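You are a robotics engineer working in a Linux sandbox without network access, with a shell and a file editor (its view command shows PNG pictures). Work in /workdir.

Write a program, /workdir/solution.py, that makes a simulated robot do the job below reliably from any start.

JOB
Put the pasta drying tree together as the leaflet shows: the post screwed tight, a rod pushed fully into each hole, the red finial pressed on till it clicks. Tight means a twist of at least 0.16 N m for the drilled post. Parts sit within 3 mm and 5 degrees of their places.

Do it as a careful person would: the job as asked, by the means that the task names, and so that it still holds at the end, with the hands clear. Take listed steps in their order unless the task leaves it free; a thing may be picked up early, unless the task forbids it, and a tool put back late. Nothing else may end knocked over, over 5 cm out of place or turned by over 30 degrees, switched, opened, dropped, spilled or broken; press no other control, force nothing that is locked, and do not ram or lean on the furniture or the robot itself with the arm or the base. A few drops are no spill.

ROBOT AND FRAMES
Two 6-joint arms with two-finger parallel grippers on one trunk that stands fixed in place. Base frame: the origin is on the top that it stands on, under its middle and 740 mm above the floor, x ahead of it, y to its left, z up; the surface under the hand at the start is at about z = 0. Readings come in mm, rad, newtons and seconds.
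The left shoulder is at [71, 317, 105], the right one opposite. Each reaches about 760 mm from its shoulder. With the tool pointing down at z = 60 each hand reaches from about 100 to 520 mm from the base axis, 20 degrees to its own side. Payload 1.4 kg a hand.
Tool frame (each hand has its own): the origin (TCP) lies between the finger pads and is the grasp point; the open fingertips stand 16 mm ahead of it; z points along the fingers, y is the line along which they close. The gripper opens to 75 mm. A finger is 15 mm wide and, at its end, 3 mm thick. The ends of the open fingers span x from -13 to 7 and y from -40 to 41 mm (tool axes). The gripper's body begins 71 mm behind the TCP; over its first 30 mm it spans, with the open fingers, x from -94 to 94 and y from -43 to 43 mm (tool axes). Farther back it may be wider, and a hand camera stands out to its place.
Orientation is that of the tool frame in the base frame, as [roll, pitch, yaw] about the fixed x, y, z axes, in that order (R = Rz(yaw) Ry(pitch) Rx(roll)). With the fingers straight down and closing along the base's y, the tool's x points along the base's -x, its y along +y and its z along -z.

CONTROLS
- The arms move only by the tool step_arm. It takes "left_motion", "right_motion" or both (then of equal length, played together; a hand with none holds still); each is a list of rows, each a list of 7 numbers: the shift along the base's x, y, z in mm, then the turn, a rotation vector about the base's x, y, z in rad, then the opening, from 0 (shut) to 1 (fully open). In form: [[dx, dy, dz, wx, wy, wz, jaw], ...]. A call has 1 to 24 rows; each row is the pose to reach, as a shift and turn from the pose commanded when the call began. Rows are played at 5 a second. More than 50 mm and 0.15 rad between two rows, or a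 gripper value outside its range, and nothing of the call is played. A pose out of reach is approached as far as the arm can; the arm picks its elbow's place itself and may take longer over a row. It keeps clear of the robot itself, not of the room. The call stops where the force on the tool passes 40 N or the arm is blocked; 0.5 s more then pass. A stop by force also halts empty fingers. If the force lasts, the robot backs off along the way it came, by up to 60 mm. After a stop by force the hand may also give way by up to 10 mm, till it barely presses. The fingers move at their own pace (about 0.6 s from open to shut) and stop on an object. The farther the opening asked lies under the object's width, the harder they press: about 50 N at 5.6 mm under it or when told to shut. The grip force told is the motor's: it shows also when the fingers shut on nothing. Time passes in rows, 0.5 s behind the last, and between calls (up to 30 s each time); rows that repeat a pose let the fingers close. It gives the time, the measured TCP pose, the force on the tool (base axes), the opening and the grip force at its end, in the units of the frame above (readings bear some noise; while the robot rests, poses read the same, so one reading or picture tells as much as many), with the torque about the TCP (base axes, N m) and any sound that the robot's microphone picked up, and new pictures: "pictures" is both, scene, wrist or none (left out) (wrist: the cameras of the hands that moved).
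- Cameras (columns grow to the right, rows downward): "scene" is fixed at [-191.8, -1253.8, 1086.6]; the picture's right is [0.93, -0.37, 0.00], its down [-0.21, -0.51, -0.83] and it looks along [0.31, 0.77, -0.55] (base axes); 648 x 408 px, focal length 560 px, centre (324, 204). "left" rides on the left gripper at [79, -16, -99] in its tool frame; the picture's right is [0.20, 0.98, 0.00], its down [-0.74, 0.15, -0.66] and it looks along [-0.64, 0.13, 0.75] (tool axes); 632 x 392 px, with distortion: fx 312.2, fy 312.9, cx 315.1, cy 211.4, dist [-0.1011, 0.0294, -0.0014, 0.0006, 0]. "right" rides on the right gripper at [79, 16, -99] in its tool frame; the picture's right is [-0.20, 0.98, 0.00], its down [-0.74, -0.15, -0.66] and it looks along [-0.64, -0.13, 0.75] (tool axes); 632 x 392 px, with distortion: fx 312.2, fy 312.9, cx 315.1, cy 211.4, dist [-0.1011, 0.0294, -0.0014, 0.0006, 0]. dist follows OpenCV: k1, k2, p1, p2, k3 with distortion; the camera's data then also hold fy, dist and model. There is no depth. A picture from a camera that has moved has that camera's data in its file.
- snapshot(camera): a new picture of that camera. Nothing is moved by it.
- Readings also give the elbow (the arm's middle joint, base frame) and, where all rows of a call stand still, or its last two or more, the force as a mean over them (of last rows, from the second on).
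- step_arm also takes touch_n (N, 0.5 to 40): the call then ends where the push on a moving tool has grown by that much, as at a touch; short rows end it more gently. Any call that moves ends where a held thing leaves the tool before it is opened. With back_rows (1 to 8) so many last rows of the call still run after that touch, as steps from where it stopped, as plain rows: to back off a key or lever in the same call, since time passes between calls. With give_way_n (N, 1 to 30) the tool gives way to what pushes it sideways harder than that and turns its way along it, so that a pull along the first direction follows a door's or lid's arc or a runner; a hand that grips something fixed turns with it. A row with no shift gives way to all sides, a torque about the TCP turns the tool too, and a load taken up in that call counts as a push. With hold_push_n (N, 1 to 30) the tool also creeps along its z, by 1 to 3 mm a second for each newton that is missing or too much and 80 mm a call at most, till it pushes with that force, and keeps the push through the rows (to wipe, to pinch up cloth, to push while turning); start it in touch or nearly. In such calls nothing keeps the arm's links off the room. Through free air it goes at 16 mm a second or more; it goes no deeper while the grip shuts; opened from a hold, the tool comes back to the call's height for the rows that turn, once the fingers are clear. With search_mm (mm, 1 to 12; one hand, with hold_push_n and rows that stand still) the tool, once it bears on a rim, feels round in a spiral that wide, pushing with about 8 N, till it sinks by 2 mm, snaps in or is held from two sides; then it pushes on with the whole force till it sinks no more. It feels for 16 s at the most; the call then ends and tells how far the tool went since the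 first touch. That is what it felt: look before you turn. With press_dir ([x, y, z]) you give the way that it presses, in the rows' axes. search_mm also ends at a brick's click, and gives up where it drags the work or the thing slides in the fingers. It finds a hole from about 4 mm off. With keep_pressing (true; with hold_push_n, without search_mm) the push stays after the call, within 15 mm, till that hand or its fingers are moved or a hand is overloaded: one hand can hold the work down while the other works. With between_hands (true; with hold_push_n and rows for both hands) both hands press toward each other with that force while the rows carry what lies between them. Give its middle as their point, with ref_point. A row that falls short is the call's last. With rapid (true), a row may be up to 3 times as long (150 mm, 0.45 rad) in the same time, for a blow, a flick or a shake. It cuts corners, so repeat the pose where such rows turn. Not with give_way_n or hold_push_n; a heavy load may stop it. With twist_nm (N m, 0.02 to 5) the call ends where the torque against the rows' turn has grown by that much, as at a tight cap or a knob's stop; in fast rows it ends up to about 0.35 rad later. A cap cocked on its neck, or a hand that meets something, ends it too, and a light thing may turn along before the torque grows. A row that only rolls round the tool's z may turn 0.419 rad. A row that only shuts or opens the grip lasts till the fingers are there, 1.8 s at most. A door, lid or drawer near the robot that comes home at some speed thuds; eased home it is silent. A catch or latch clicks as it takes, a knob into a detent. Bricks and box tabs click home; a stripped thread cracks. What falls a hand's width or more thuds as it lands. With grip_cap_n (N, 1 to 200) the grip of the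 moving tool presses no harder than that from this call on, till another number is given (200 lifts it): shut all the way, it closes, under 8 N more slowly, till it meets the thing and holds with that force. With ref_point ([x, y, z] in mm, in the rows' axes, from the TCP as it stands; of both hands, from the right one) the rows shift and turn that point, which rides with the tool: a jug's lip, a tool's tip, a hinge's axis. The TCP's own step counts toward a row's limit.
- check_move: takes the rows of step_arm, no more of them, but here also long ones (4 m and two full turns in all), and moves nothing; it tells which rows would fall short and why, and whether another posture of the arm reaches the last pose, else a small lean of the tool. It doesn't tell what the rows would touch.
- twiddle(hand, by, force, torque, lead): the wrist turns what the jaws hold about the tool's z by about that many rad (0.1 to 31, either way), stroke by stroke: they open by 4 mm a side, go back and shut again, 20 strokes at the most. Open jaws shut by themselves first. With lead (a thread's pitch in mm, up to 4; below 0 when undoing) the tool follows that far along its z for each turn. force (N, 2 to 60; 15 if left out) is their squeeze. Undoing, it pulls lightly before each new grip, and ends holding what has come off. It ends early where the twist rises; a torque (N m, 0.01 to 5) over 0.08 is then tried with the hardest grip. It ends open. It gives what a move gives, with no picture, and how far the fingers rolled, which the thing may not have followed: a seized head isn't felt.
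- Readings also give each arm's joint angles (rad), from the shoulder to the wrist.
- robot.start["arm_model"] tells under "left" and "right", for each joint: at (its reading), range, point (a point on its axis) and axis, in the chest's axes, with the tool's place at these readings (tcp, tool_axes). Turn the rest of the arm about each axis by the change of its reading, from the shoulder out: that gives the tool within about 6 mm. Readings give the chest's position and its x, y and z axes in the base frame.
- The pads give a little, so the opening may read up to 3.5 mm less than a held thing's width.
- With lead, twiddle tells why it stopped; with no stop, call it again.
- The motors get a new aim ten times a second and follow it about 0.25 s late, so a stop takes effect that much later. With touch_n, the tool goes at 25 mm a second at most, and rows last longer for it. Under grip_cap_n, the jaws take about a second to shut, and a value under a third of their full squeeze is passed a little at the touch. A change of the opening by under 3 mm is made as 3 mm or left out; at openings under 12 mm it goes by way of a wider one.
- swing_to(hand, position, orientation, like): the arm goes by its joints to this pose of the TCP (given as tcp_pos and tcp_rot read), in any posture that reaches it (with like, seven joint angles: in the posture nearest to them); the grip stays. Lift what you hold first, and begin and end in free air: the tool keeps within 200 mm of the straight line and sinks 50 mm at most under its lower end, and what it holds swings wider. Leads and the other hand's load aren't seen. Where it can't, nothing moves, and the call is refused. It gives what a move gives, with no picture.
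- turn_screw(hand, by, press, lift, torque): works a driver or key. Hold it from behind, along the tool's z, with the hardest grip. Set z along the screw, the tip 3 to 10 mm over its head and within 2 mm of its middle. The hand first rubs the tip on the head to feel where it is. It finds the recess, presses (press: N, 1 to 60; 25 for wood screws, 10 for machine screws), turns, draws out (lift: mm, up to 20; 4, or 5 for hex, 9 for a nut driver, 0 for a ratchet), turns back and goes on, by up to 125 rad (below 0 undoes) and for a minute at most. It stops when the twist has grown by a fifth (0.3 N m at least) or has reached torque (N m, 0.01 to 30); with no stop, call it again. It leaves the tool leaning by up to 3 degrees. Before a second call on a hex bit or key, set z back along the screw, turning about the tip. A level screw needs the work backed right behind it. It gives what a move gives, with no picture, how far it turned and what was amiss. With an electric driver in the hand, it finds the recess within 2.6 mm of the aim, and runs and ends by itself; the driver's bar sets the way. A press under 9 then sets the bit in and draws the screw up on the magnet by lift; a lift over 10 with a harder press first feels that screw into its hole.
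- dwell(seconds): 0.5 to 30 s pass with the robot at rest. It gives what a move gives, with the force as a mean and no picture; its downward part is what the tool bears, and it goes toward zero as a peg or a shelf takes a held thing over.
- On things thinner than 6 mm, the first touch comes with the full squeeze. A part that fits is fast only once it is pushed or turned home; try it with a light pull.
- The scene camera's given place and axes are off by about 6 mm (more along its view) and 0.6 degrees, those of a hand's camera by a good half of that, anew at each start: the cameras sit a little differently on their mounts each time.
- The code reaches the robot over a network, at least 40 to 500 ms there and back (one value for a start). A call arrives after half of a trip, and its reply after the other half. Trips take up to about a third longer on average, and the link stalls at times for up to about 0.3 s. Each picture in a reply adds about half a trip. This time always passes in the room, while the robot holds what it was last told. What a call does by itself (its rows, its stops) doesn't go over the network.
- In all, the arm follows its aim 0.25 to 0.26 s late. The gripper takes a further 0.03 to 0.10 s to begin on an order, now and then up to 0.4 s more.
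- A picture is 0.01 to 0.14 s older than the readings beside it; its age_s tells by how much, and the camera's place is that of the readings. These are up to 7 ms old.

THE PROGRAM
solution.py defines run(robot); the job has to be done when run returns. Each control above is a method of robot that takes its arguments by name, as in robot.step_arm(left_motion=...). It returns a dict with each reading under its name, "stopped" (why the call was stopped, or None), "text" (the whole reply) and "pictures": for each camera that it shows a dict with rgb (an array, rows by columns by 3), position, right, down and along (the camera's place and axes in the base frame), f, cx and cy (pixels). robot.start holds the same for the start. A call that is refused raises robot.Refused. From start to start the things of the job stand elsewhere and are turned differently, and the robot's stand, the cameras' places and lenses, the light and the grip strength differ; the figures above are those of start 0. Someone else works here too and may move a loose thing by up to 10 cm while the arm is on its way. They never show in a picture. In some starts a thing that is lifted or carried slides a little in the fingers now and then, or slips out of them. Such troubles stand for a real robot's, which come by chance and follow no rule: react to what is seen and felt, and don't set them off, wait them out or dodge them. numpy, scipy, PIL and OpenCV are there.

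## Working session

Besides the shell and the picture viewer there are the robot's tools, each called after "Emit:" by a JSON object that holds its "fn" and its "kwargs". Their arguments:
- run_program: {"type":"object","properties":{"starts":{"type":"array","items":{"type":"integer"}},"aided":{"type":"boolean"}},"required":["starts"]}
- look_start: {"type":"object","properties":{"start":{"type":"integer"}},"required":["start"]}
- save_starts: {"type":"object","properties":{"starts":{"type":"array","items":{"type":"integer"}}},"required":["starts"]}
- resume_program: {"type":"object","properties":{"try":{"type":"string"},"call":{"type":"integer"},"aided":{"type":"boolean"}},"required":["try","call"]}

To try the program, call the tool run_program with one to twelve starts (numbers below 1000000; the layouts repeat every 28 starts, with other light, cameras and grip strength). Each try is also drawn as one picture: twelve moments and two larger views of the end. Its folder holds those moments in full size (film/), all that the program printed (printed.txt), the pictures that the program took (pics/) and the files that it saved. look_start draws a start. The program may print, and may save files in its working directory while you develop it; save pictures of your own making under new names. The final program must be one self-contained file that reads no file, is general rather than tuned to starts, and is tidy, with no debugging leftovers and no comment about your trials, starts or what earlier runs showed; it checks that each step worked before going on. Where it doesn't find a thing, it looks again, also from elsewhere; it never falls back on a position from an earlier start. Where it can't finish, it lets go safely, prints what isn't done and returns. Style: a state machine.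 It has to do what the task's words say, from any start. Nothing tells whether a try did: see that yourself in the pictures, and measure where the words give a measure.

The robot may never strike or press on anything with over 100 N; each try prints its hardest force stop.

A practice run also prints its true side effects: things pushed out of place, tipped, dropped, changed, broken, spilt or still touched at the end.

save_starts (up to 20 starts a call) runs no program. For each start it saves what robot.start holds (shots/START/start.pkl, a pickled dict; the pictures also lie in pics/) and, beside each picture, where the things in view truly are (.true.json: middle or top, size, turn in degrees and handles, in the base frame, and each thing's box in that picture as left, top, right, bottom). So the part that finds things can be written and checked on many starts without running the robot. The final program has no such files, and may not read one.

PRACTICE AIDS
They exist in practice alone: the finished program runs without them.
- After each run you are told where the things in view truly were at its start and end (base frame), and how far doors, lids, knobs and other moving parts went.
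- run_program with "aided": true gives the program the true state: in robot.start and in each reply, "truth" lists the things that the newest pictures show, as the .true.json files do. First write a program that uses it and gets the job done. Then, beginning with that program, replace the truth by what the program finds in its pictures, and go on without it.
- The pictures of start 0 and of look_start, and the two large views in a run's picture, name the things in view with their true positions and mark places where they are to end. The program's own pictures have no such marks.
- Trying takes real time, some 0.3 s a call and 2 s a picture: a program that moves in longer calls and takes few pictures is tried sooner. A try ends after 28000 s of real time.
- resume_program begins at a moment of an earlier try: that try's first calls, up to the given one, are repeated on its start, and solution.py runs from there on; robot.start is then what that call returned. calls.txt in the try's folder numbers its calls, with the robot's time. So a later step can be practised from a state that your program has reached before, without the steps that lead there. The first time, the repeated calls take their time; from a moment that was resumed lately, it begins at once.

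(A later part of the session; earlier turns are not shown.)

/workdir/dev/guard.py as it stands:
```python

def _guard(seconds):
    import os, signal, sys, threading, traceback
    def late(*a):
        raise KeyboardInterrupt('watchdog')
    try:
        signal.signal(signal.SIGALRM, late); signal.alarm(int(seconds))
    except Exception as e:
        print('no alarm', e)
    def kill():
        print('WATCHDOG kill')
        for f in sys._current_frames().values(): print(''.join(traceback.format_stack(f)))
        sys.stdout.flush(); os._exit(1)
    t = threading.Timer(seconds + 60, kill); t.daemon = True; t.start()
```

```bash
cd /workdir; cat src/e_vision.py
```

```text
# ----------------------------------------------------------------- the parts
# Each part has its own axes, with z along it. The origin is the middle of the foot's top face,
# the post's threaded end, the middle of a rod and the middle of the finial's ball.

FOOT_RADIUS, FOOT_HEIGHT, FOOT_BEVEL, WASHER_RADIUS, STUD_LENGTH = 85.0, 24.0, 5.0, 17.0, 16.0
POST_RADIUS, POST_LENGTH, POST_BEVEL, PEG_LENGTH = 21.0, 275.0, 2.0, 12.0
HOLES, HOLE_RADIUS, HOLE_DEPTH, FIRST_HOLE, HOLE_RISE, HOLE_STEP = 9, 6.9, 32.0, 112.0, 18.0, 40 * DEG
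ROD_RADIUS, ROD_LENGTH = 6.0, 170.0
BALL_RADIUS = 18.0


def hole_mouth(k):
    return POST_RADIUS * level(k * HOLE_STEP) + EZ * (FIRST_HOLE + k * HOLE_RISE)


def hole_axis(k):
    return level(k * HOLE_STEP)


def hole_frame(k):
    """Axes at a hole's mouth: x across, y up the post and z out of the hole."""
    return pose(np.column_stack([np.cross(EZ, hole_axis(k)), EZ, hole_axis(k)]), hole_mouth(k))


def seated_rod(k, proud=0.0):
    return hole_frame(k) @ pose(p=EZ * (ROD_LENGTH / 2 - HOLE_DEPTH + proud))


def rod_ends(T):
    return apply(T, [-EZ * ROD_LENGTH / 2, EZ * ROD_LENGTH / 2])


# An outline is an array (n, 3, 3) of points, each with its tangent and its direction out of the material.

def ring(count):
    a = (np.arange(count) + 0.5) * 2 * np.pi / count
    return np.c_[np.cos(a), np.sin(a), np.zeros(count)]


def side_outline(eye, radius, z0, z1, count):
    swing = np.arccos(min(1.0, radius / max(norm(eye[:2]), 1e-6)))
    sides = [level(heading(eye) + s * swing) for s in (-1, 1)]
    return np.array([[radius * out + z * EZ, EZ, out] for out in sides for z in np.linspace(z0, z1, count)])


def rim_outline(eye, radius, z, up, count):
    out = ring(count)
    points = radius * out + z * EZ
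    on_edge = (((eye - points) * out).sum(1) > 0) != ((eye[2] - z) * up > 0)
    return np.stack([points, np.cross(EZ, out), out + up * EZ], 1)[on_edge]


def bevel_outline(eye, radius, z, bevel, count):
    out = ring(count)
    upper, lower = (radius - bevel) * out + z * EZ, radius * out + (z - bevel) * EZ
    slope_seen = ((eye - lower) * (out + EZ)).sum(1) > 0
    edges = [(upper, slope_seen != (eye[2] > z)), (lower, slope_seen != (((eye - lower) * out).sum(1) > 0))]
    return np.vstack([np.stack([points, np.cross(EZ, out), out + EZ], 1)[on_edge] for points, on_edge in edges])


def moved_outline(T, outline):
    return outline @ T[:3, :3].T + np.outer([1, 0, 0], T[:3, 3])


def rod_outline(eye):
    half = ROD_LENGTH / 2
    return np.vstack([side_outline(eye, ROD_RADIUS, 4 - half, half - 4, 28)] +
                     [rim_outline(eye, ROD_RADIUS - 0.6, s * (half - 0.3), s, 12) for s in (-1, 1)])


def foot_outline(eye):
    out = ring(32)
    washer = np.stack([WASHER_RADIUS * out, np.cross(EZ, out), -out], 1)[out @ unit(eye * [1, 1, 0]) > -0.9]
    return np.vstack([washer, bevel_outline(eye, FOOT_RADIUS, 0, FOOT_BEVEL, 60)])


def hole_outline(eye, k):
    out = level(k * HOLE_STEP)
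    across, circle = np.cross(EZ, out), ring(16)
    aside = HOLE_RADIUS * circle[:, :1]
    radial = np.sqrt(POST_RADIUS ** 2 - aside ** 2)
    points = radial * out + aside * across + (hole_mouth(k)[2] + HOLE_RADIUS * circle[:, 1:2]) * EZ
    facing = (unit(eye - points) * points * [1, 1, 0]).sum(1) > 0.4 * POST_RADIUS
    return np.stack([points, np.roll(points, 1, 0) - np.roll(points, -1, 0), hole_mouth(k) - points], 1)[facing]


def post_outline(eye):
    return np.vstack([side_outline(eye, POST_RADIUS, 5, POST_LENGTH - 5, 40), rim_outline(eye, POST_RADIUS - 0.4, 0.4, -1, 24),
                      bevel_outline(eye, POST_RADIUS, POST_LENGTH, POST_BEVEL, 24)] +
                     [hole_outline(eye, k) for k in range(HOLES)])


class Part:
    """A kind of part: its outline, a capsule that fills it, and how it feels in the hand."""

    def __init__(self, name, outline, solid=None, bright=0.0, width=0.0, weight=0.0):
        self.name, self.outline, self.solid, self.bright = name, outline, solid, bright
        self.width, self.weight = width, weight

    def capsules(self, T):
        return [] if self.solid is None else [moved_capsule(T, self.solid)]


def ball_outline(eye):
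    distance = max(norm(eye), BALL_RADIUS + 1)
    out = ring(36) @ frame_along(eye).T
    points = BALL_RADIUS * (out * np.sqrt(1 - (BALL_RADIUS / distance) ** 2) + unit(eye) * BALL_RADIUS / distance)
    return np.stack([points, np.cross(eye, out), out], 1)


FOOT = Part("foot", foot_outline)
POST = Part("post", post_outline, capsule(EZ * 10, EZ * 267, POST_RADIUS), 0.0, 41.3, 1.8)
POST_SIDES = Part("post", lambda eye: side_outline(eye, POST_RADIUS, 20, POST_LENGTH - 20, 40), POST.solid)
ROD = Part("rod", rod_outline, capsule(-EZ * 81, EZ * 81, ROD_RADIUS + 0.5), 1.0, 10.8, 0.12)
ROD_SIDES = Part("rod", lambda eye: side_outline(eye, ROD_RADIUS, -60, 60, 16), ROD.solid, 1.0)
BALL = Part("finial", ball_outline, capsule(np.zeros(3), np.zeros(3), BALL_RADIUS))


# ---------------------------------------------------- fitting parts to edges

def tint(colour):
    """Log ratios of green to red and blue to green, which shading changes little."""
    return np.diff(np.log(colour + 8), axis=-1)


def common_shift(score, steps, normal, span):
    """The offsets that one shift of the whole outline gives, where the most edges lie under it."""
    wide = ndimage.uniform_filter1d(ndimage.maximum_filter1d(np.minimum(score, 0.3), 3 + 2 * int(span / 8), 1), 3, 1)
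    axis = np.arange(-np.floor(span), span + 0.01)
    shifts = np.stack(np.meshgrid(axis, axis), -1).reshape(-1, 2)
    shifts = shifts[norm(shifts, axis=1) <= span]
    offsets = shifts @ normal.T
    index = np.clip(np.round(2 * (offsets - steps[0])).astype(int), 0, len(steps) - 1)
    total = wide[np.arange(len(normal)), index].sum(1) * (1 - 0.15 * (shifts ** 2).sum(1) / span ** 2)
    return offsets[total.argmax()]


def edge_offsets(view, outline, reach, bright, screens):
    """Looks across an outline for the true edge.

    Returns the points seen, their normals in the picture, the offsets in pixels and how distinct each edge is."""
    points = outline[:, 0]
    uv = view.project(points)
    normal = unit(view.project(points + 0.1 * unit(outline[:, 1])) - uv)[:, ::-1] * [1, -1]
    normal *= np.sign(((view.project(points + 0.1 * unit(outline[:, 2])) - uv) * normal).sum(1))[:, None]
    seen = view.sees(uv) & view.sees(uv + 3 * normal) & view.sees(uv - 3 * normal) & ~hidden(view.eye, points, screens)
    points, uv, normal = points[seen], uv[seen], normal[seen]
    if len(points) < 6:
        return points[:0], normal[:0], np.zeros(0), np.zeros(0)
    scale = view.f[0] / np.maximum((points - view.eye) @ view.camera[:3, 2], 30)
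    span = np.clip(reach * scale, 1.5, 36)[:, None]
    steps = np.arange(-np.ceil(span.max()) - 3, np.ceil(span.max()) + 3.1, 0.5)
    line = uv[:, None] + steps[:, None] * normal[:, None]
    profile = sum(view.sample(line + s * (normal[:, None, ::-1] * [1, -1])) for s in (-1, 0, 1)) / 3
    inside = np.median(tint(view.sample(uv - normal * np.maximum(2.5, 4 * scale)[:, None])), 0)
    alike = np.exp(-((tint(profile) - inside) ** 2).sum(-1) / (2 * (0.1 + 0.2 * abs(inside[0])) ** 2))
    light = np.log(profile[..., :2].sum(-1) + 30)
    inner, outer = slice(0, -10), slice(10, None)
    jump = norm(profile[:, 3:-7] - profile[:, 7:-3], axis=-1) / np.sqrt(profile.mean((1, 2))[:, None] + 20) / 10
    fitting = 0.1 + 0.1 * alike[:, inner] + np.maximum(alike[:, inner] - alike[:, outer], 0)
    fitting += bright * np.clip(light[:, inner] - light[:, outer], 0, 0.5) * (0.5 + 0.5 * alike[:, inner])
    steps, row = steps[5:-5], np.arange(len(points))
    sharp = np.maximum(jump - 0.7 * ndimage.median_filter(jump, (1, 21), mode="nearest"), 0) if len(steps) > 21 else jump
    score = np.sqrt(sharp) * fitting * view.sees(line[:, outer]) * view.sees(line[:, inner])
    centre = 0.0
    if np.median(span) > 5:
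        centre, span = common_shift(score, steps, normal, np.median(span))[:, None], 1.5 + span / 4
    score = score * np.exp(-0.5 * ((steps - centre) / span) ** 2) * (abs(steps - centre) <= span)
    best = score.argmax(1)
    distinct = np.clip(score[row, best] / 0.15, 0, 1)
    near = np.clip(best[:, None] + np.arange(-2, 3), 1, len(steps) - 2)
    best = near[row, jump[row[:, None], near].argmax(1)]
    a, b, c = (jump[row, best + i] for i in (-1, 0, 1))
    return points, normal, steps[best] + 0.5 * np.clip((c - a) / np.maximum(2 * (2 * b - a - c), 1e-6), -1, 1), distinct


class Body:
    """Something whose pose is to be fitted: a part, or a hand with its views.

    spread is how far off T may be, or how far it may have slipped on its carrier: shifts and turns about
    a point, in its own axes. After the fit, share and count tell how many of its edge points agree."""

    def __init__(self, part, T, spread, about=(0, 0, 0), views=(), carrier=None):
        self.part, self.T, self.about = part, T, np.asarray(about, float)
        self.spread = np.maximum(np.broadcast_to(spread, 6), 1e-5)
        self.views = [copy.copy(view) for view in views]
        self.moved_by = [self] + (carrier.moved_by if carrier else [])
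        self.share, self.count, self.cov = 0.0, 0, None

    def plain(self, share=0.6, count=20):
        return self.share > share and self.count >= count

    def motion(self, points):
        """How points that ride on it move with each of its six freedoms: an array (n, 6, 3)."""
        axes = np.broadcast_to(self.T[:3, :3].T, (len(points), 3, 3))
        return np.concatenate([axes, np.cross(axes, (points - apply(self.T, self.about))[:, None])], 1)


def relative_motion(bodies, part, base, points):
    return np.concatenate([((b in part.moved_by) - (b in base.moved_by)) * b.motion(points) for b in bodies], 1)


def edge_equations(bodies, reach):
    """For each edge point: offset, weight, scale, noise, body, outline and how the offset follows each freedom."""
    found = []
    for (i, body), base in itertools.product(enumerate(bodies), bodies):
        for view in base.views if body.part else ():
            screens = view.screens + [c for b in bodies if b.part and b is not body for c in b.part.capsules(b.T)]
            outline = moved_outline(body.T, body.part.outline(apply(inv(body.T), view.eye)))
            points, normal, offset, distinct = edge_offsets(view, outline, reach, body.part.bright, screens)
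            if len(points):
                slope = ((view.project(points[:, None] + 0.05 * np.eye(3)) - view.project(points)[:, None]) *
                         normal[:, None]).sum(-1) / 0.05
                rows = np.einsum("nij,nj->ni", relative_motion(bodies, body, base, points), slope)
                scale = norm(slope, axis=1)
                found.append(np.c_[offset, distinct, scale, np.hypot(0.6, view.doubt * scale),
                                   np.tile([i, len(found)], (len(rows), 1)), rows])
    return found


def fit_together(bodies, reaches):
    """Moves the bodies until their outlines lie on the edges in the views.

    Blur and shading swell or shrink an outline a little, so each has that freedom too."""
    spread = np.concatenate([b.spread for b in bodies])
    x = np.zeros(len(spread))
    for reach in reaches:
        found = edge_equations(bodies, reach)
        if not found:
            break
        table, swell = np.vstack(found), np.zeros(len(found))
        offset, weight, scale, noise, owner, outline = table[:, :6].T
        J = np.c_[table[:, 6:], outline[:, None] == np.arange(len(found))]
        prior, dx = np.diag(np.r_[spread, swell + 0.6] ** -2), np.zeros(J.shape[1])
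        for wide in (reach, reach / 2, reach / 4, reach / 8, 0, 0):
            miss = (offset - J @ dx) / np.hypot(noise, wide * scale)
            w = weight / noise ** 2 / (1 + (miss / 1.5) ** 2) ** 2 / 4
            cov = inv(J.T @ (w[:, None] * J) + prior)
            dx = cov @ (J.T @ (w * offset) - prior @ np.r_[x, swell])
        x += dx[:len(x)]
        moves = {b: b.T @ shifted(turned(np.eye(4), rot(d[3:]), b.about), d[:3]) @ inv(b.T)
                 for b, d in zip(bodies, dx[:len(x)].reshape(-1, 6))}
        for i, body in enumerate(bodies):
            agree = ((abs(miss) < 2) & (weight > 0.3))[owner == i]
            body.count, body.share = int(agree.sum()), agree.sum() / max(len(agree), 1)
            body.cov = cov[6 * i:6 * i + 6, 6 * i:6 * i + 6]
            for mover in body.moved_by:
                body.T = moves[mover] @ body.T
                for view in body.views:
                    view.place(moves[mover] @ view.camera)


def trusted(*views):
    return Body(None, np.eye(4), 0, views=views)


def loose(view):
    """A view as a body, free to move as far as two readings of an arm's pose can disagree."""
    body = Body(None, view.camera, [2.5, 2.5, 2.5, 0.01, 0.01, 0.01], views=[view])
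    body.views[0].doubt = 0.15
    return body


def fit(views, part, T, spread, reaches=(6, 4, 2, 1.5), about=(0, 0, 0)):
    body = Body(part, T, spread, about)
    fit_together([body, trusted(*views)], reaches)
    return body


# ------------------------------------------------- finding parts on the table

def ramp(x, a, b):
    return np.clip((x - a) / (b - a), 0, 1)


def stained(colour):
    """How much a colour looks like the orange wood of the foot and the post."""
    t = tint(colour)
    return ramp(t[..., 0], -0.33, -0.45) * ramp(t[..., 1] - 0.15 * t[..., 0], 0.0, -0.08)


def red(colour):
    t = tint(colour)
    return ramp(t[..., 0], -0.45, -0.7) * ramp(t[..., 1] - 0.7 * t[..., 0], 0.14, 0.26)


def vote(views, points, measure, least=1.0):
    """The mean of a measure of colour over the views that see each point."""
    total, count = np.zeros(points.shape[:-1]), np.zeros(points.shape[:-1])
    for view in views:
        uv = view.project(points)
        seen = view.sees(uv)
        total += seen * measure(view.sample(uv))
        count += seen
    return total / np.maximum(count, least)


def table_grid(step, z, middle=(420, 0), half=(400, 860)):
    x, y = np.meshgrid(*(m + np.arange(-h, h + 0.1, step) for m, h in zip(middle, half)), indexing="ij")
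    return np.stack([x, y, np.full(x.shape, float(z))], -1)


def disc(radius):
    a = np.arange(-int(radius), int(radius) + 1)
    mask = (np.hypot(a, a[:, None]) <= radius).astype(float)
    return mask / mask.sum()


def peaks(score, size, floor, most):
    found = np.argwhere((score == ndimage.maximum_filter(score, size)) & (score > floor))
    return [tuple(i) for i in sorted(found, key=lambda i: -score[tuple(i)])[:most]]


def find_foot(views):
    grid = table_grid(5, FOOT_HEIGHT)
    wood = vote(views, grid, stained, min(2, len(views)))
    score = 2 * cv2.filter2D(wood, -1, disc(17)) - 1.3 * cv2.filter2D(wood, -1, disc(24))
    fits = [fit(views, FOOT, pose(p=grid[i]), [20, 20, 6, 0.015, 0.015, 0], (16, 10, 5, 3, 2))
            for i in peaks(score, 21, 0.25, 4)]
    return max((f for f in fits if f.share > 0.45 and f.count > 25), key=lambda f: f.count * f.share, default=None)


def hole_contrast(views, T, turns, holes=range(HOLES)):
    """For each turn of the post about its axis, how well dark spots lie where its holes would be."""
    around = np.add.outer(turns, np.array(holes) * HOLE_STEP)[..., None] + np.array([0, 0.15, -0.15, 0, 0, 0, 0])
    z = (FIRST_HOLE + np.array(holes) * HOLE_RISE)[:, None] + np.array([0, 0, 0, 3, -3, 12, -12])
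    out = np.stack([np.cos(around), np.sin(around), 0 * around], -1)
    points = apply(T, POST_RADIUS * out + z[..., None] * EZ)
    total = np.zeros(len(turns))
    for view in views:
        uv = view.project(points)
        light = np.log(view.sample(uv)[..., 0] + 8)
        facing = ramp((unit(view.eye - points[:, :, 0]) * (out[:, :, 0] @ T[:3, :3].T)).sum(-1), 0.3, 0.6)
        dark = np.clip(light[..., 5:].min(-1) - light[..., :5].mean(-1), 0, 0.8) - 0.15
        total += (dark * facing * view.sees(uv).all(-1) * ~hidden(view.eye, points[:, :, 0], view.screens)).sum(1)
    return total


def with_holes(views, T, holes=range(HOLES)):
    turns = np.arange(0, 360, 3) * DEG
    contrast = hole_contrast(views, T, turns, holes)
    return contrast.max(), T @ pose(rot(EZ * turns[contrast.argmax()]))


def bar(length, width, a):
    r = np.arange(-34, 35)
    along, across = r[:, None] * np.cos(a) + r * np.sin(a), r * np.cos(a) - r[:, None] * np.sin(a)
    mask = ramp(abs(along), length / 2 + 0.5, length / 2 - 0.5) * ramp(abs(across), width / 2 + 0.5, width / 2 - 0.5)
    return mask / mask.sum()


def find_lying_post(views):
    grid, turns = table_grid(5, 30), np.arange(0, 180, 4) * DEG
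    wood = vote(views, grid, stained, min(2, len(views)))
    score = np.array([cv2.filter2D(wood, -1, 1.6 * (bar(55, 8, a) - bar(61, 20, a))) for a in turns])
    middle, fits = EZ * POST_LENGTH / 2, []
    for i in peaks(score.max(0), 21, 0.2, 4):
        T = pose(frame_along(level(turns[score[(slice(None), *i)].argmax()])), grid[i]) @ pose(p=-middle)
        spread = [15, 15, 20, 0.08, 0.08, 0.2]
        rough = fit(views, POST_SIDES, T, spread, (14, 8, 4), about=middle)
        if rough.share > 0.3:
            ways = [rough.T @ turned(pose(p=EZ * slide), rot(EX * flip), middle)
                    for flip in (0, np.pi) for slide in range(-24, 25, 4)]
            contrast, T = max((with_holes(views, way) for way in ways), key=lambda found: found[0])
            if contrast > 0.6:
                fits.append(fit(views, POST, T, spread, (4, 3, 2), about=middle))
    return max((f for f in fits if f.share > 0.4 and f.count > 30), key=lambda f: f.count * f.share, default=None)


def paleness(colour):
    light = np.log(colour + 15)
    return light[..., 1] + 0.3 * (light[..., 0] - light[..., 2])


def rod_streaks(view):
    """Pale streaks of a rod's size in one view, as pairs of ends at a middling height."""
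    step, height = 2.5, 18.0
    reach = min(400.0, 2.2 * (view.eye[2] - height))
    grid = table_grid(step, height, view.eye[:2], (reach, reach))
    uv = view.project(grid)
    seen = view.sees(uv) & (norm(grid[..., :2] - view.eye[:2], axis=-1) < reach)
    flat = np.dstack([cv2.GaussianBlur(paleness(view.sample(uv)), (0, 0), 0.7), seen]).astype(np.float32)
    size, turns, scores = flat.shape[0], np.arange(0, 180, 4), []
    for a in turns:
        M = cv2.getRotationMatrix2D(((size - 1) / 2, (size - 1) / 2), float(-a), 1)
        pale, known = cv2.split(cv2.warpAffine(flat, M, (size, size)))
        flanks = [np.minimum(np.roll(pale, 4 * s, 1), np.roll(pale, 6 * s, 1)) for s in (-1, 1)]
        ridge = np.clip(pale - np.maximum(*flanks), -0.1, 0.3) * known * np.roll(known, 6, 1) * np.roll(known, -6, 1)
        scores.append(cv2.warpAffine(cv2.blur(ridge, (3, 56)), M, (size, size), flags=cv2.WARP_INVERSE_MAP | cv2.INTER_LINEAR))
    scores = np.array(scores)
    best = scores.max(0)
    return [(best[i], grid[i] + np.outer([-60, 60], level(turns[scores[(slice(None), *i)].argmax()] * DEG)))
            for i in peaks(best, 11, 0.07, 14)]


def rod_contrast(views, points, way):
    """How much paler than both its flanks a rod through these points would be, and the views that tell."""
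    total, count = np.zeros(points.shape[:-1]), np.zeros(points.shape[:-1])
    for view in views:
        aside = unit(np.cross(way, view.eye - points))
        uv = view.project(points + np.multiply.outer([-9.5, -2.5, 2.5, 9.5], aside))
        pale, seen = paleness(view.sample(uv)), view.sees(uv).all(0)
        total += seen * np.clip(pale[1:3].mean(0) - np.maximum(pale[0], pale[3]), -0.1, 0.3)
        count += seen
    return total, count


def nearest_views(views, points, most):
    scores = [v.sees(v.project(points)).mean() * unit(v.eye - points.mean(0))[2] ** 2 / norm(v.eye - points.mean(0))
              for v in views]
    return [views[i] for i in np.argsort(scores)[::-1][:most] if scores[i] > 0]


def rod_from_streak(view, ends, views):
    views = nearest_views(views, np.linspace(*ends, 7), 8)
    heights = np.array([(a, b) for a in range(2, 45, 3) for b in range(2, 45, 3) if abs(a - b) < 28], float)
    options = view.eye + (ends - view.eye) * ((heights - view.eye[2]) / (ends[:, 2] - view.eye[2]))[..., None]
    ways = unit(options[:, 1] - options[:, 0])
    total, _ = rod_contrast(views, np.linspace(options[:, 0], options[:, 1], 14), ways)
    best = (total.sum(0) - 0.002 * (abs(heights - 18).sum(1) + abs(heights[:, 0] - heights[:, 1]))).argmax()
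    T = pose(frame_along(ways[best]), options[best].mean(0))
    spread = [8, 8, 15, 0.1, 0.1, 0]
    rough = fit(views, ROD_SIDES, T, spread, (5, 3))
    if rough.share < 0.3:
        return None
    slides = np.arange(-200, 201, 2.5)
    total, count = rod_contrast(views, apply(rough.T, np.outer(slides, EZ)), rough.T[:3, 2])
    gain = ndimage.uniform_filter1d((total - 0.07 * count) / np.maximum(count, 1), 68, mode="constant")
    found = fit(views, ROD, rough.T @ pose(p=EZ * slides[gain.argmax()]), spread, (5, 3, 2))
    axis = np.linspace(*rod_ends(found.T), 20)
    green, blue = (np.median(vote(views, axis, lambda c, i=i: tint(c)[..., i])) for i in (0, 1))
    beech = -0.42 < green < 0.05 and -0.65 < blue < -0.06
    return found if beech and gain.max() > 0.02 and found.share > 0.5 and found.count > 25 and -6 < axis[:, 2].min() < 45 else None


def same_rod(A, B):
    return np.median(norm(apply(inv(A), np.linspace(*rod_ends(B), 9))[:, :2], axis=1)) < 9 and abs(apply(inv(A), B[:3, 3])[2]) < 150


def find_rods(views, most=40):
    streaks = sorted(((score, i, ends) for i, v in enumerate(views) for score, ends in rod_streaks(v)), key=lambda s: -s[0])
    found = []
    for _, i, ends in streaks:
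        line = np.linspace(ends.mean(0), ends.mean(0) + unit(views[i].eye - ends.mean(0)) * 90, 30) - \
            unit(views[i].eye - ends.mean(0)) * 35
        if found and capsule_gaps(line, [capsule(*rod_ends(f.T), 0) for f in found]).min() < 9:
            continue
        rod = rod_from_streak(views[i], ends, views)
        if rod is not None:
            twins = [f for f in found if same_rod(f.T, rod.T)]
            found = [f for f in found if f not in twins] + [max(twins + [rod], key=lambda f: f.count * f.share)]
        most -= 1
        if not most:
            break
    return found


def find_ball(views):
    """The finial as a red ball that lies on the table or on a board."""
    guesses = []
    for view in views:
        mask = cv2.morphologyEx((red(cv2.blur(view.colour, (3, 3))) > 0.5).astype(np.uint8), cv2.MORPH_OPEN, np.ones((3, 3)))
        for blob in cv2.findContours(mask, cv2.RETR_EXTERNAL, cv2.CHAIN_APPROX_NONE)[0]:
            if len(blob) > 20:
                middle = view.on_plane(np.array(cv2.minEnclosingCircle(blob)[0]), 22)
                size = norm(np.cross(view.rays(blob[:, 0]), middle - view.eye), axis=1)
                if 13 < size.max() < 28 and norm(middle[:2]) < 1100:
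                    guesses.append((size.std() + norm(middle - view.eye) / 100, middle))
    fits, tried = [], []
    for _, middle in sorted(guesses, key=lambda g: g[0]):
        if len(tried) < 12 and all(norm(middle - other) > 10 for other in tried):
            tried.append(middle)
            near = nearest_views(views, middle + 18 * ring(6), 8)
            ball = fit(near, BALL, pose(p=middle), [20, 20, 8, 0, 0, 0], (10, 6, 3, 2))
            centre = ball.T[:3, 3]
            rings = [(v, centre + np.multiply.outer([10, 27], ring(16) @ frame_along(v.eye - centre).T)) for v in near]
            counts = sum(v.sees(v.project(p)).sum(1) for v, p in rings) + np.full(2, 1e-6)
            within, beyond = sum(vote([v], p, red).sum(1) for v, p in rings) / counts
            if within - beyond > 0.55 and ball.share > 0.45 and ball.count > 14 and 5 < centre[2] < 60:
                fits.append(ball)
    return max(fits, key=lambda f: f.count * f.share, default=None)


def upright(views):
    """The direction that the room's upright edges share, which is close to the arms' own z."""
    planes, lengths = [], []
    for view in views:
        lines = cv2.createLineSegmentDetector().detect(cv2.cvtColor(view.rgb, cv2.COLOR_RGB2GRAY))[0]
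        lines = np.zeros((0, 2, 2)) if lines is None else lines.reshape(-1, 2, 2).astype(float)
        lines = lines[(norm(lines[:, 0] - lines[:, 1], axis=1) > 30) & view.sees(lines).all(1)]
        if len(lines):
            rays = view.rays(lines)
            planes.append(unit(np.cross(rays[:, 0], rays[:, 1])))
            lengths.append(norm(lines[:, 0] - lines[:, 1], axis=1))
    lean = np.zeros(2)
    if planes:
        planes, lengths = np.vstack(planes), np.concatenate(lengths)
        for tolerance in (0.02, 0.012, 0.008, 0.005, 0.004, 0.004):
            w = np.minimum(lengths / 80, 1) ** 2 / (1 + (planes @ np.r_[lean, 1] / tolerance) ** 2) ** 2
            lean = -np.linalg.solve(planes[:, :2].T @ (w[:, None] * planes[:, :2]) + 0.3 * np.eye(2),
                                    planes[:, :2].T @ (w * planes[:, 2]))
    return unit(np.r_[lean, 1])
```

```bash
cd /workdir; cat src/f_world.py src/g_hands.py; cat build.py
```

```text
# ------------------------------------------------------------- planning moves

LOW_THINGS = 45.0
JOINT_COST = np.array([2.0, 2, 1.5, 1.3, 1.3, 1.2])


def post_capsules(T):
    return [capsule(*apply(T, [EZ * 10, EZ * (POST_LENGTH - 6)]), POST_RADIUS + 1)]


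def rod_capsules(T):
    return [capsule(*rod_ends(T), ROD_RADIUS)]


def clutter_spheres(points, heights):
    """Spheres round the clusters of spots that stand higher than the parts on the table."""
    points = points[(heights > LOW_THINGS) & (norm(points[:, :2], axis=1) < 1000)]
    points = points[(cdist(points, points) < 35).sum(1) > 2]
    kept = points[np.unique(np.round(points / 35), axis=0, return_index=True)[1]]
    return np.c_[kept, np.full(len(kept), 28.0)]


class World:
    """The table and what stands on it, for keeping the arms clear of them and of each other."""

    def __init__(self, rig):
        self.rig, self.arms = rig, rig.arms
        self.up, self.base = EZ, np.zeros(3)
        self.things = {}
        self.clutter = np.zeros((0, 4))
        self.random = np.random.default_rng(0)

    def height(self, points):
        return (points - self.base) @ self.up

    def body(self, hand, q=None, width=None):
        arm = self.arms[hand]
        centres, radii = arm_spheres(hand, arm.q if q is None else q, arm.width if width is None else width, arm.held)
        return np.c_[centres[0], radii]

    def gaps(self, hand, qs, width=None, held=None, other=None, touch=(), floor=LOW_THINGS, things=None):
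        """The least clearance of each posture. The fingers and their load may meet the things named in touch."""
        arm = self.arms[hand]
        centres, radii = arm_spheres(hand, qs, arm.width if width is None else width, arm.held if held is None else held)
        gaps = self.height(centres) - floor
        if "table" in touch:
            gaps[:, FIRST_FINGER_BALL:] = 1e3
        for name, capsules in (self.things if things is None else things).items():
            part = slice(FIRST_FINGER_BALL if name in touch else None)
            gaps[:, part] = np.minimum(gaps[:, part], capsule_gaps(centres[:, part], capsules))
        gaps = np.minimum(gaps, capsule_gaps(centres, FIXTURES[:2]))
        tool = centres[:, FIRST_TOOL_BALL:]
        own = norm(tool[:, :, None] - centres[:, None, :FOREARM_MIDDLE], axis=-1) - radii[:FOREARM_MIDDLE]
        gaps[:, FIRST_TOOL_BALL:] = np.min([gaps[:, FIRST_TOOL_BALL:], capsule_gaps(tool, FIXTURES[2:]), own.min(-1)], 0)
        balls = np.vstack([self.clutter, self.body(OTHER[hand]) if other is None else other])
        if len(balls):
            gaps = np.minimum(gaps, (cdist(centres.reshape(-1, 3), balls[:, :3]) - balls[:, 3]).min(1).reshape(gaps.shape))
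        return (gaps - radii).min(1)

    def route(self, hand, goal, margin=18.0, **allow):
        """A path of joint angles that keeps clear, by way of random postures if need be."""
        start = self.arms[hand].q
        ends = np.array([start, goal])
        tight = np.minimum(self.gaps(hand, ends, **allow) - 3, margin)

        def dense(a, b):
            return np.linspace(a, b, int(abs((b - a) * JOINT_COST).max() / 0.07) + 2)

        def free(qs):
            away = abs((qs[:, None] - ends) * JOINT_COST).max(2)
            return self.gaps(hand, qs, **allow) > np.minimum((tight + 25 * away).min(1), margin)

        seeds = np.vstack([ends, np.c_[ends[:, :1], [HOME[1:]] * 2], ends - [0, 0.35, 0.3, 0, 0, 0]])
        for count in (0, 40, 150, 400):
            mix = self.random.dirichlet(np.full(6, 0.3), count) @ seeds
            mix += self.random.normal(0, 1, (count, 6)) * self.random.uniform(0.05, 0.2 + count / 1000, (count, 1))
            mix = np.clip(mix, Q_LOW + [0.2, 0.3, 0.3, 0.15, 0.3, 0.15], Q_HIGH - [0.2, 0.3, 0.2, 0.15, 0.3, 0.15])
            mix = mix[[self.reach(hand, fk(hand, q), like=q) is not None for q in mix]]
            nodes = np.vstack([ends, mix[free(mix)]]) if len(mix) else ends
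            steps = abs((nodes[:, None] - nodes) * JOINT_COST)
            cost, cleared = steps.max(2) + 0.2 * steps.sum(2) + 0.1, set()
            for _ in range(count + 1):
                before = dijkstra(cost, indices=0, return_predecessors=True)[1]
                if before[1] < 0:
                    break
                legs = [(before[1], 1)]
                while legs[0][0]:
                    legs.insert(0, (before[legs[0][0]], legs[0][0]))
                for a, b in legs:
                    if (a, b) not in cleared and not free(dense(nodes[a], nodes[b])).all():
                        cost[a, b] = cost[b, a] = 0
                        break
                    cleared.add((a, b))
                else:
                    return np.vstack([dense(nodes[a], nodes[b])[1:] for a, b in legs])
        raise Trouble(f"no clear way for the {hand} arm")

    def reach(self, hand, T, spare=0.06, like=None):
        """Joint angles for a tool pose, with something to spare to every limit; else None."""
        q = ik(hand, T)
        if q is None or abs(q[4]) > 1.41 - spare or q[2] < -1.1 + 2 * spare:
            return None
        if min(slack(q), slack(q - self.arms[hand].model.offset)) < spare:
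            return None
        if norm((apply(T, [-44, 0, -166.3]) - ARM_BASE[hand])[:2]) < 70:
            return None
        return q if like is None or abs(q - like).max() < 0.5 else None

    def straight(self, hand, A, B, about=(0, 0, 0), spare=0.02):
        """Joint angles that carry a point of the tool straight from pose A to pose B; None if out of reach."""
        turn, a, b = rotvec(B[:3, :3] @ A[:3, :3].T), apply(A, about), apply(B, about)
        path = []
        for t in np.linspace(0, 1, int(max(norm(b - a) / 12, norm(turn) / 0.06)) + 2)[1:]:
            q = self.reach(hand, shifted(turned(A, rot(t * turn), a), t * (b - a)), spare, path[-1] if path else None)
            if q is None:
                return None
            path.append(q)

    def above(self, hand, T, height):
        """A pose higher up, with the tool tipped forward as far as the wrist needs there."""
        T = shifted(T, self.up * height)
        forward = np.cross(level(heading(T[:3, 3] - ARM_BASE[hand])), EZ)
        options = (turned(T, rot(forward * a), T[:3, 3]) for a in np.arange(0, 0.8, 0.04))
        return next((option for option in options if self.reach(hand, option) is not None), T)

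    def screens(self, hand):
        """Spheres that may stand between a hand's camera and the work: the other arm."""
        arm = self.arms[OTHER[hand]]
        centres, radii = arm_spheres(arm.hand, arm.q, arm.width)
        return np.c_[centres[0], radii]

    def viewpoint(self, hand, points, distance, dislike, touch=()):
        """A clear posture from which the camera sees the points; dislike rates the direction from them to it."""
        arm, middle = self.arms[hand], np.mean(points, 0)
        others = [c for name, capsules in self.things.items() if name not in touch for c in capsules]
        screens, options = self.screens(hand), []
        for attempt in range(6000):
            out = unit(self.random.normal(size=3))
            cost = dislike(out)
            if cost > 0.5 + attempt / 1500:
                continue
            far = self.random.uniform(0.9, 1.15 + attempt / 5000)
            axes = frame_along(-out) @ rot(EZ * self.random.uniform(0, 2 * np.pi)) @ rot([-0.2, 0, 0] + self.random.normal(0, 0.1, 3))
            camera = pose(axes, middle + out * distance * far)
            seen = apply(inv(camera), points)
            flat = seen[:, :2] / seen[:, 2:]
            if abs(flat[:, 0]).max() > 0.85 or flat[:, 1].min() < -0.62 or flat[:, 1].max() > 0.15:
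                continue
            q = self.reach(hand, camera @ inv(arm.model.mount), 0.1)
            if q is None:
                continue
            sight = np.linspace(points, camera[:3, 3], 16)[1:]
            hidden = (cdist(sight.reshape(-1, 3), screens[:, :3]) < screens[:, 3]).any(1).reshape(sight.shape[:2])
            hidden = (hidden | (capsule_gaps(sight, others) < 0)).any(0).mean()
            options.append((cost + 2 * far + 5 * hidden + 0.25 * abs((q - arm.q) * JOINT_COST).max(), q))
            if len(options) % 40 == 0 and (self.gaps(hand, np.array([q for _, q in options])) > 18).sum() > 12:
                break
        options.sort(key=lambda option: option[0])
        return next((q for _, q in options if self.gaps(hand, q)[0] > 18), None)


# ------------------------------------------------------- what the hands can do

ASIDE = {h: np.array([0.8 * SIDE[h], -0.6, 0.2, 1.2, 0, 0]) for h in HANDS}


def crosswise(point, axis, toward, pitch=0.0):
    """A tool pose across a cylinder, tipped by pitch along its axis; the camera is on the axis' other side."""
    z = unit(toward - axis * (toward @ axis))
    return pose(np.column_stack([-axis, np.cross(axis, z), z]) @ rot(-EY * pitch), point)


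def elevation(out):
    return np.arcsin(out[2])


class Hands:
    """Planned moves, looks and grasps."""

    def __init__(self, robot):
        self.rig = Rig(robot)
        self.arms, self.world = self.rig.arms, World(self.rig)

    def run_along(self, hand, path, pace=1.0, jaw=None, **options):
        if path is None:
            raise Trouble(f"the {hand} arm can't reach")
        why = self.rig.follow(hand, path, pace, jaw, **options)
        if why:
            raise Trouble(f"the {hand} arm stopped: {why}")

    def go(self, hand, q, jaw=None, pace=1.0, **allow):
        self.run_along(hand, None if q is None else self.world.route(hand, q, **allow), pace, jaw)

    def stand_aside(self, hand):
        self.go(hand, ASIDE[hand])

    def slide(self, hand, T, pace=0.4, about=(0, 0, 0), jaw=None, **options):
        self.run_along(hand, self.world.straight(hand, self.arms[hand].pose, T, about, 0.0), pace, jaw, **options)

    def look(self, hand):
        view = self.rig.look(hand)
        view.screens = self.world.screens(hand)
        return view

    def look_at(self, hand, points, distance, dislike, touch=()):
        self.go(hand, self.world.viewpoint(hand, points, distance, dislike, touch))
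        return self.look(hand)

    def carry(self, hand, spheres=(), weight=0.0):
        """Notes what a hand holds, as spheres in the tool's axes."""
        arm = self.arms[hand]
        arm.held, arm.weight = np.reshape(spheres, (-1, 4)), weight
        arm.weight_at = arm.held[:, :3].mean(0) if len(arm.held) else np.zeros(3)
"""build.py experiment.py [checkpoint.frz] [guard seconds]: dev build of solution.py"""
import sys,glob,base64,os
parts=''.join(open(f).read() for f in sorted(glob.glob('src/[a-z]_*.py')))
if sys.argv[1]=='final':
    open('solution.py','w').write(parts);sys.exit()
cp=next((a for a in sys.argv[2:] if a.endswith('.frz')),None);sec=next((int(a) for a in sys.argv[2:] if a.isdigit()),900)
s=parts+open('dev/guard.py').read()+open('dev/rec.py').read()+open(sys.argv[1]).read()
s+=f'''
STATE={base64.b64encode(open(cp,'rb').read()) if cp else None!r}
def run(robot):
    _guard({sec});robot=Rec(robot);robot.first={int(os.path.basename(cp).split('_')[1]) if cp else 0}
    try: experiment(robot, thaw(base64.b64decode(STATE),robot) if STATE else None)
    except BaseException as e: say('EXC',repr(e),[(f.name,f.lineno) for f in traceback.extract_tb(e.__traceback__)][1:])
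    finally: robot.save()
'''
compile(s,'solution.py','exec');open('solution.py','w').write(s)
```

```bash
cd /workdir; cat dev/rec.py dev/guard.py dev/sub.py dev/mock.py dev/off.py o; cat dev/t2.py
```

```text
import pickle, time, traceback, io, base64, zlib
class Rec:
    def __init__(s, robot):
        s._r = robot; s.Refused = robot.Refused; s.start = robot.start; s.log = []; s.note('start', {}, robot.start); s.t0 = time.time(); s.first = 0
    def note(s, name, a, r):
        r = dict(r); r['pictures'] = {c: {k: v for k, v in p.items() if k != 'rgb'} for c, p in r.get('pictures', {}).items()}
        s.log.append((name, a, r))
    def __getattr__(s, name):
        def f(**a):
            if len(s.log) > 5000: raise KeyboardInterrupt('too many calls')
            r = getattr(s._r, name)(**a); s.note(name, a, r); return r
        return f
    def save(s): pickle.dump(s.log, open('log.pkl', 'wb'))
def extra(r): return [l for l in r['text'].split('\n') if not l.startswith(('left_', 'right_', 'chest', 'time')) and 'allow a turn' not in l]
np.set_printoptions(precision=1, suppress=True, linewidth=170)
def freeze(obj):
    class P(pickle.Pickler):
        def persistent_id(s, o):
            if isinstance(o, Rec): return 'robot'
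            if isinstance(o, dict) and 'pictures' in o and 'text' in o: return 'reply'
            if isinstance(o, type) and globals().get(o.__name__) is o and o.__module__ == Rec.__module__: return o.__name__
    b = io.BytesIO(); P(b, 4).dump(obj); return zlib.compress(b.getvalue(), 1)
def thaw(data, robot=None):
    class U(pickle.Unpickler):
        def persistent_load(s, k): return robot if k == 'robot' else (robot and robot.start) if k == 'reply' else globals()[k]
    o = U(io.BytesIO(zlib.decompress(data))).load()
    if hasattr(o, 'rig'): o.rig.robot = robot
    return o
def keep(name, obj): open(name + '.frz', 'wb').write(freeze(obj))
def mark(job, name):
    r = job.rig.robot; keep('cp_%d_%s' % (r.first + len(r.log) - 1, name), job); say('MARK', r.first + len(r.log) - 1, name)
def say(*a):
    with open('out.txt', 'a') as f: print(*[round(float(x), 2) if isinstance(x, (float, np.floating)) else x for x in a], file=f)
def true(job, *names, camera='scene'):
    r = job.rig.robot.snapshot(camera=camera) if camera else job.rig.robot.log[-1][2]
    return [(t['name'][-4:], t['centre'], t.get('yaw'), t.get('tilt')) for t in r.get('truth', []) if any(n in t['name'] for n in names) and 'board' not in t['name']]
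def feel(J,h,tag=''):
    a=J.arms[h];r=J.rig.robot.dwell(seconds=1.0);J.rig.take(r)
    tau=jacobian(h,a.motors).T@np.r_[np.array(r[h+'_force'])/1000,r[h+'_ft_torque']]
    say(tag,'lag',((a.aim-a.motors)*1000).round(),'tau/K',(-tau/STIFFNESS*1000).round(),'F',r[h+'_force'],'p',a.pose[:3,3],extra(r))

def resync(J):
    """Rebuilds the commands by wiggling in free air."""
    for h,a in J.arms.items():
        if h in J.rig.touching: continue
        J.rig.touching.add(h);c=a.aim.copy();Q=[]
        for s in (1,-1,1,-1):
            J.rig.play({h:paced(h,np.array([a.aim,c+s*np.array([.02,.03,-.03,.04,.04,.04]),c]),0.3)},rest=2);Q.append(a.motors)
        a.command=fk(h,np.mean(Q,0));J.rig.touching.discard(h);J.rig.take(J.rig.reply)
def near_true(J,name,p,camera=None):
    T=true(J,name,camera=camera);return min(T,key=lambda t:norm(np.array(t[1])-p)) if T else None

def _guard(seconds):
    import os, signal, sys, threading, traceback
    def late(*a):
        raise KeyboardInterrupt('watchdog')
    try:
        signal.signal(signal.SIGALRM, late); signal.alarm(int(seconds))
    except Exception as e:
        print('no alarm', e)
    def kill():
        print('WATCHDOG kill')
        for f in sys._current_frames().values(): print(''.join(traceback.format_stack(f)))
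        sys.stdout.flush(); os._exit(1)
    t = threading.Timer(seconds + 60, kill); t.daemon = True; t.start()
def sub(f,*pairs):
    f='/workdir/src/'+next(x for x in __import__('os').listdir('/workdir/src') if x.startswith(f+'_')) if len(f)==1 else f
    s=open(f).read()
    for a,b in zip(pairs[::2],pairs[1::2]):
        if isinstance(a,tuple):
            assert s.count(a[0])==1,(f,a[0],s.count(a[0]));i=s.index(a[0]);j=s.index(a[1],i+1) if a[1] else len(s);s=s[:i]+b+s[j:]
        else:
            assert s.count(a)==1,(f,a,s.count(a));s=s.replace(a,b)
    open(f,'w').write(s)
exec(open('/workdir/dev/off.py').read())
class Mock:
    """Replays a log as long as the calls match it, then acts as an ideal arm."""
    Refused=RuntimeError
    def __init__(s,L,n):s.L=L;s.i=0;s.n=n;s.start=L[0][2];s.last=s.start if n>0 else [r for k,_,r in L[:len(L) if n==0 else 1-n] if k=='step_arm'][-1];s.pic={};s.cmd={}
    def snapshot(s,camera):
        s.i+=1
        if s.i<=s.n:s.pic[camera]=s.L[s.i][2]
        return s.pic.get(camera) or next((r for _,_,r in s.L[::-1] if 'rgb' in r['pictures'].get(camera,{})),None) or OTHERLOG[0][2]
    def dwell(s,**a):return s.last
    def step_arm(s,**a):
        s.i+=1
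        if s.i<=s.n:s.last=s.L[s.i][2];return s.last
        r=dict(s.last)
        for h in HANDS:
            if h+'_motion' in a:
                M=np.array(a[h+'_motion']);assert len(M)<=24;D=np.diff(np.vstack([np.zeros(7),M]),axis=0);assert norm(D[:,:3],axis=1).max()<50,D
                C=s.cmd.get(h,pose_read(h,r));q=joints_read(h,r);k=SIDE[h]
                for m in M:s.cmd[h]=pose(rot(m[3:6])@C[:3,:3],C[:3,3]+m[:3]);c=ik(h,s.cmd[h]);q=np.clip(q,c-STICTION,c+STICTION)
                T=fk(h,q)
                r[h+'_tcp_pos']=T[:3,3];r[h+'_tcp_rot']=Rotation.from_matrix(T[:3,:3]).as_euler('xyz');r[h+'_grip_width']=M[-1,6]*75
                r[h+'_joint angles']=[-k*q[0],q[1],0,q[2]+np.pi/2,q[3],k*q[4]+np.pi/2,-k*q[5]]
        s.last=r;return r
if __name__=='__main__':
    OTHERLOG=load_log('007_start3')
    L=load_log(sys.argv[1]);os.makedirs('/tmp/mock',exist_ok=True);os.system('rm -f /tmp/mock/*');src=open('/workdir/solution.py').read();os.chdir('/tmp/mock')
    exec(compile(src,'/workdir/solution.py','exec'));run(Mock(L,int(sys.argv[2])));os.system('cat out.txt')
import sys,glob,pickle,time,os
sys.path.insert(0,'/workdir')
exec(compile(''.join(open(f).read() for f in sorted(glob.glob('/workdir/src/[a-z]_*.py'))),'/workdir/dev/all.py','exec'))
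open('/workdir/dev/all.py','w').write(''.join(open(f).read() for f in sorted(glob.glob('/workdir/src/[a-z]_*.py'))))
from mont import mont
np.set_printoptions(precision=1,suppress=True,linewidth=170)
def load_log(run,rgb=True):
    L=pickle.load(open(f'/workdir/runs/{run}/log.pkl','rb'))
    for c in('left','right','scene') if rgb else ():
        P=[r['pictures'][c] for _,_,r in L if c in r['pictures']];F=sorted(glob.glob(f'/workdir/runs/{run}/pics/*_{c}.png'),key=lambda f:int(os.path.basename(f).split('_')[0]))
        if len(P)!=len(F):print('pics mismatch',c,len(P),len(F))
        for p,f in zip(P[::-1],F[::-1]):p['rgb']=cv2.imread(f)[...,::-1]
    return L
class Replay:
    Refused=RuntimeError
    def __init__(s,L):s.L=L;s.i=0;s.start=L[0][2]
    def __getattr__(s,k):
        def f(**a):
            s.i+=1;assert s.L[s.i][0]==k,(s.i,k,s.L[s.i][0]);return s.L[s.i][2]
        return f
def truth(L,upto=None):
    T={}
    for _,_,r in L[:upto]:
        for t in r.get('truth',[]):T[(t['name'],tuple(t.get('centre',[0])))]=t
    return list(T.values())
def show(v,pts=(),scale=1,crop=None,flip=True):
    im=cv2.resize(v.rgb[...,::-1],None,fx=scale,fy=scale,interpolation=cv2.INTER_CUBIC)
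    for P,col in zip(pts,[(0,255,0),(255,0,255),(255,255,0),(0,255,255),(255,0,0)]*20):
        P=np.asarray(P);U=v.project(P) if P.shape[-1]==3 else P
        for u in U.reshape(-1,2):cv2.circle(im,tuple(np.round(((u+.5)*scale-.5)*16).astype(int)),12,col,-1,cv2.LINE_AA,4)
    if crop is not None:
        c,w=crop;u=(v.project(c)*scale).astype(int);im=cv2.getRectSubPix(im,(w,w),(float(u[0]),float(u[1])))
    return np.ascontiguousarray(im[::-1,::-1]) if flip else im
def surveyed(run):
    f=f'/workdir/dev/cache_{run}.pkl';L=load_log(run)
    rig=Rig(Replay(L));shots=survey(rig);views=[s[3] for s in shots]
    if not os.path.exists(f):
        D=calibrate({h:a.model for h,a in rig.arms.items()},shots)[1];pickle.dump(([v.camera for v in views],D),open(f,'wb'))
    C,D=pickle.load(open(f,'rb'))
    for v,c in zip(views,C):v.place(c)
    return L,views,D
def align(A,B):
    A,B=np.array(A),np.array(B);R=Rotation.align_vectors(B-B.mean(0),A-A.mean(0))[0].as_matrix();return pose(R,B.mean(0)-R@A.mean(0))
exec(open('/workdir/dev/rec.py').read())
def kept(run,name):return thaw(open(glob.glob(f'/workdir/runs/{run}/*{name}.frz')[0],'rb').read())
def trace(run,h,a,b,cmd=None):
    L=load_log(run,False);C=pose_read(h,L[0][2]) if cmd is None else cmd
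    for i,(n,A,r) in enumerate(L[:b+1]):
        if n!='step_arm':continue
        if h+'_motion' in A:m=np.array(A[h+'_motion'][-1]);C=pose(rot(m[3:6])@C[:3,:3],C[:3,3]+m[:3])
        if i>=a:
            q=joints_read(h,r);tau=jacobian(h,q).T@np.r_[np.array(r[h+'_force'])/1000,r[h+'_ft_torque']]
            print(i,len(A.get(h+'_motion',[])),'q',(q*1000).round().astype(int),'lag',((ik(h,C)-q)*1000).round().astype(int),'tau/K',(-tau/STIFFNESS*1000).round().astype(int),r[h+'_grip_width'],extra(r))
def refine_dims(sets,outline,names,about=(0,0,0),bright=0.,spread=[2,2,2,.01,.01,.02],rounds=4):
    G=globals();items=[[v,T] for V,T in sets for v in V]
    for it in range(rounds):
        H=np.diag([1/(0.1 if 'STEP' in n or 'TILT' in n else 3.)**2 for n in names]);g=np.zeros(len(names));res=[]
        for v,T0 in items:
            v.doubt=0;f=fit([v],outline,T0,spread,(3,1.5,1),bright,about);T=f.T
            if f.count<20:continue
            P=lambda:moved_outline(T,outline(apply(inv(T),v.eye)));O=P();pts,nrm,off,w=edge_offsets(v,O,1.5,bright);i=cdist(pts,O[:,0]).argmin(1)
            cols=[]
            for n in names:
                G[n]+=1e-5;cols.append(((v.project(P()[i,0])-v.project(pts))*nrm).sum(1)/1e-5);G[n]-=1e-5
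            s=((v.project(pts[:,None]+.05*T[:3,:3].T)-v.project(pts)[:,None])*nrm[:,None]).sum(-1)/.05;B=np.c_[s,np.cross(apply(inv(T),pts)-about,s)];A=np.array(cols).T
            w=w/(1+(off/.7)**2)**2/.5**2;Hb=np.linalg.inv(B.T@(w[:,None]*B)+np.diag(np.array(spread)**-2.));C=A.T@(w[:,None]*B)
            H+=A.T@(w[:,None]*A)-C@Hb@C.T;g+=A.T@(w*off)-C@Hb@(B.T@(w*off))*0;res+=list(abs(off))
        d=np.linalg.solve(H,g)
        for n,x in zip(names,d):G[n]+=0.7*x
    print('res',np.median(res),{n:(round(G[n]/(DEG if 'STEP' in n or 'TILT' in n else 1),2).item(),round(s,3).item()) for n,s in zip(names,np.sqrt(np.diag(np.linalg.inv(H))))})
#!/bin/bash
cd /workdir; n=${1:-$(ls runs | tail -1 | cut -d_ -f1)}
for r in runs/${n}*; do echo "== $r"; (grep -v "Warning\|^  " $r/printed.txt | head -30; cat $r/out.txt) 2>/dev/null | sed 's/\. / /g; s/\.0\b//g; s/  */ /g; s/np.float64//g' | tr -d "',"; done; date
exec(open('dev/off.py').read())
for run in sys.argv[1:]:
    L,views,D=surveyed(run);tr=truth(L,56);ts=[time.time()]
    up=upright(views);ts.append(time.time());foot=find_foot(views);ts.append(time.time());post=find_lying_post(views);ts.append(time.time());rods=find_rods(views);ts.append(time.time());ball=find_ball(views);ts.append(time.time())
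    items=[('pasta tree foot',foot,[0,0,-4]),('drilled post',post,[0,0,143.5]),('red finial',ball,[0,0,0])]+[('beech rod',r,[0,0,0]) for r in rods]
    print('missing',[n for n,f,_ in items if f is None]);items=[i for i in items if i[1] is not None]
    A=[apply(f.T,o) for _,f,o in items];B=[min((np.array(t['centre']) for t in tr if t['name']==n),key=lambda c:norm(c-a)) for (n,_,_),a in zip(items,A)]
    ok=norm(np.array(A)-B,axis=1)<30;G=align(np.array(A)[ok],np.array(B)[ok])
    print(run,np.diff(ts),'up',up*1000,'true up',G[2,:3]*1000,'G',G[:3,3],rotvec(G[:3,:3])*1000)
    for (n,f,o),a,b in zip(items,A,B):print('  ',n[-6:],b,apply(G,a)-b,round(f.share,2),f.count,G[:3,:3]@f.T[:3,2]*100)
    pickle.dump([(n,f.T) for n,f,_ in items],open(f'dev/found_{run}.pkl','wb'))
```

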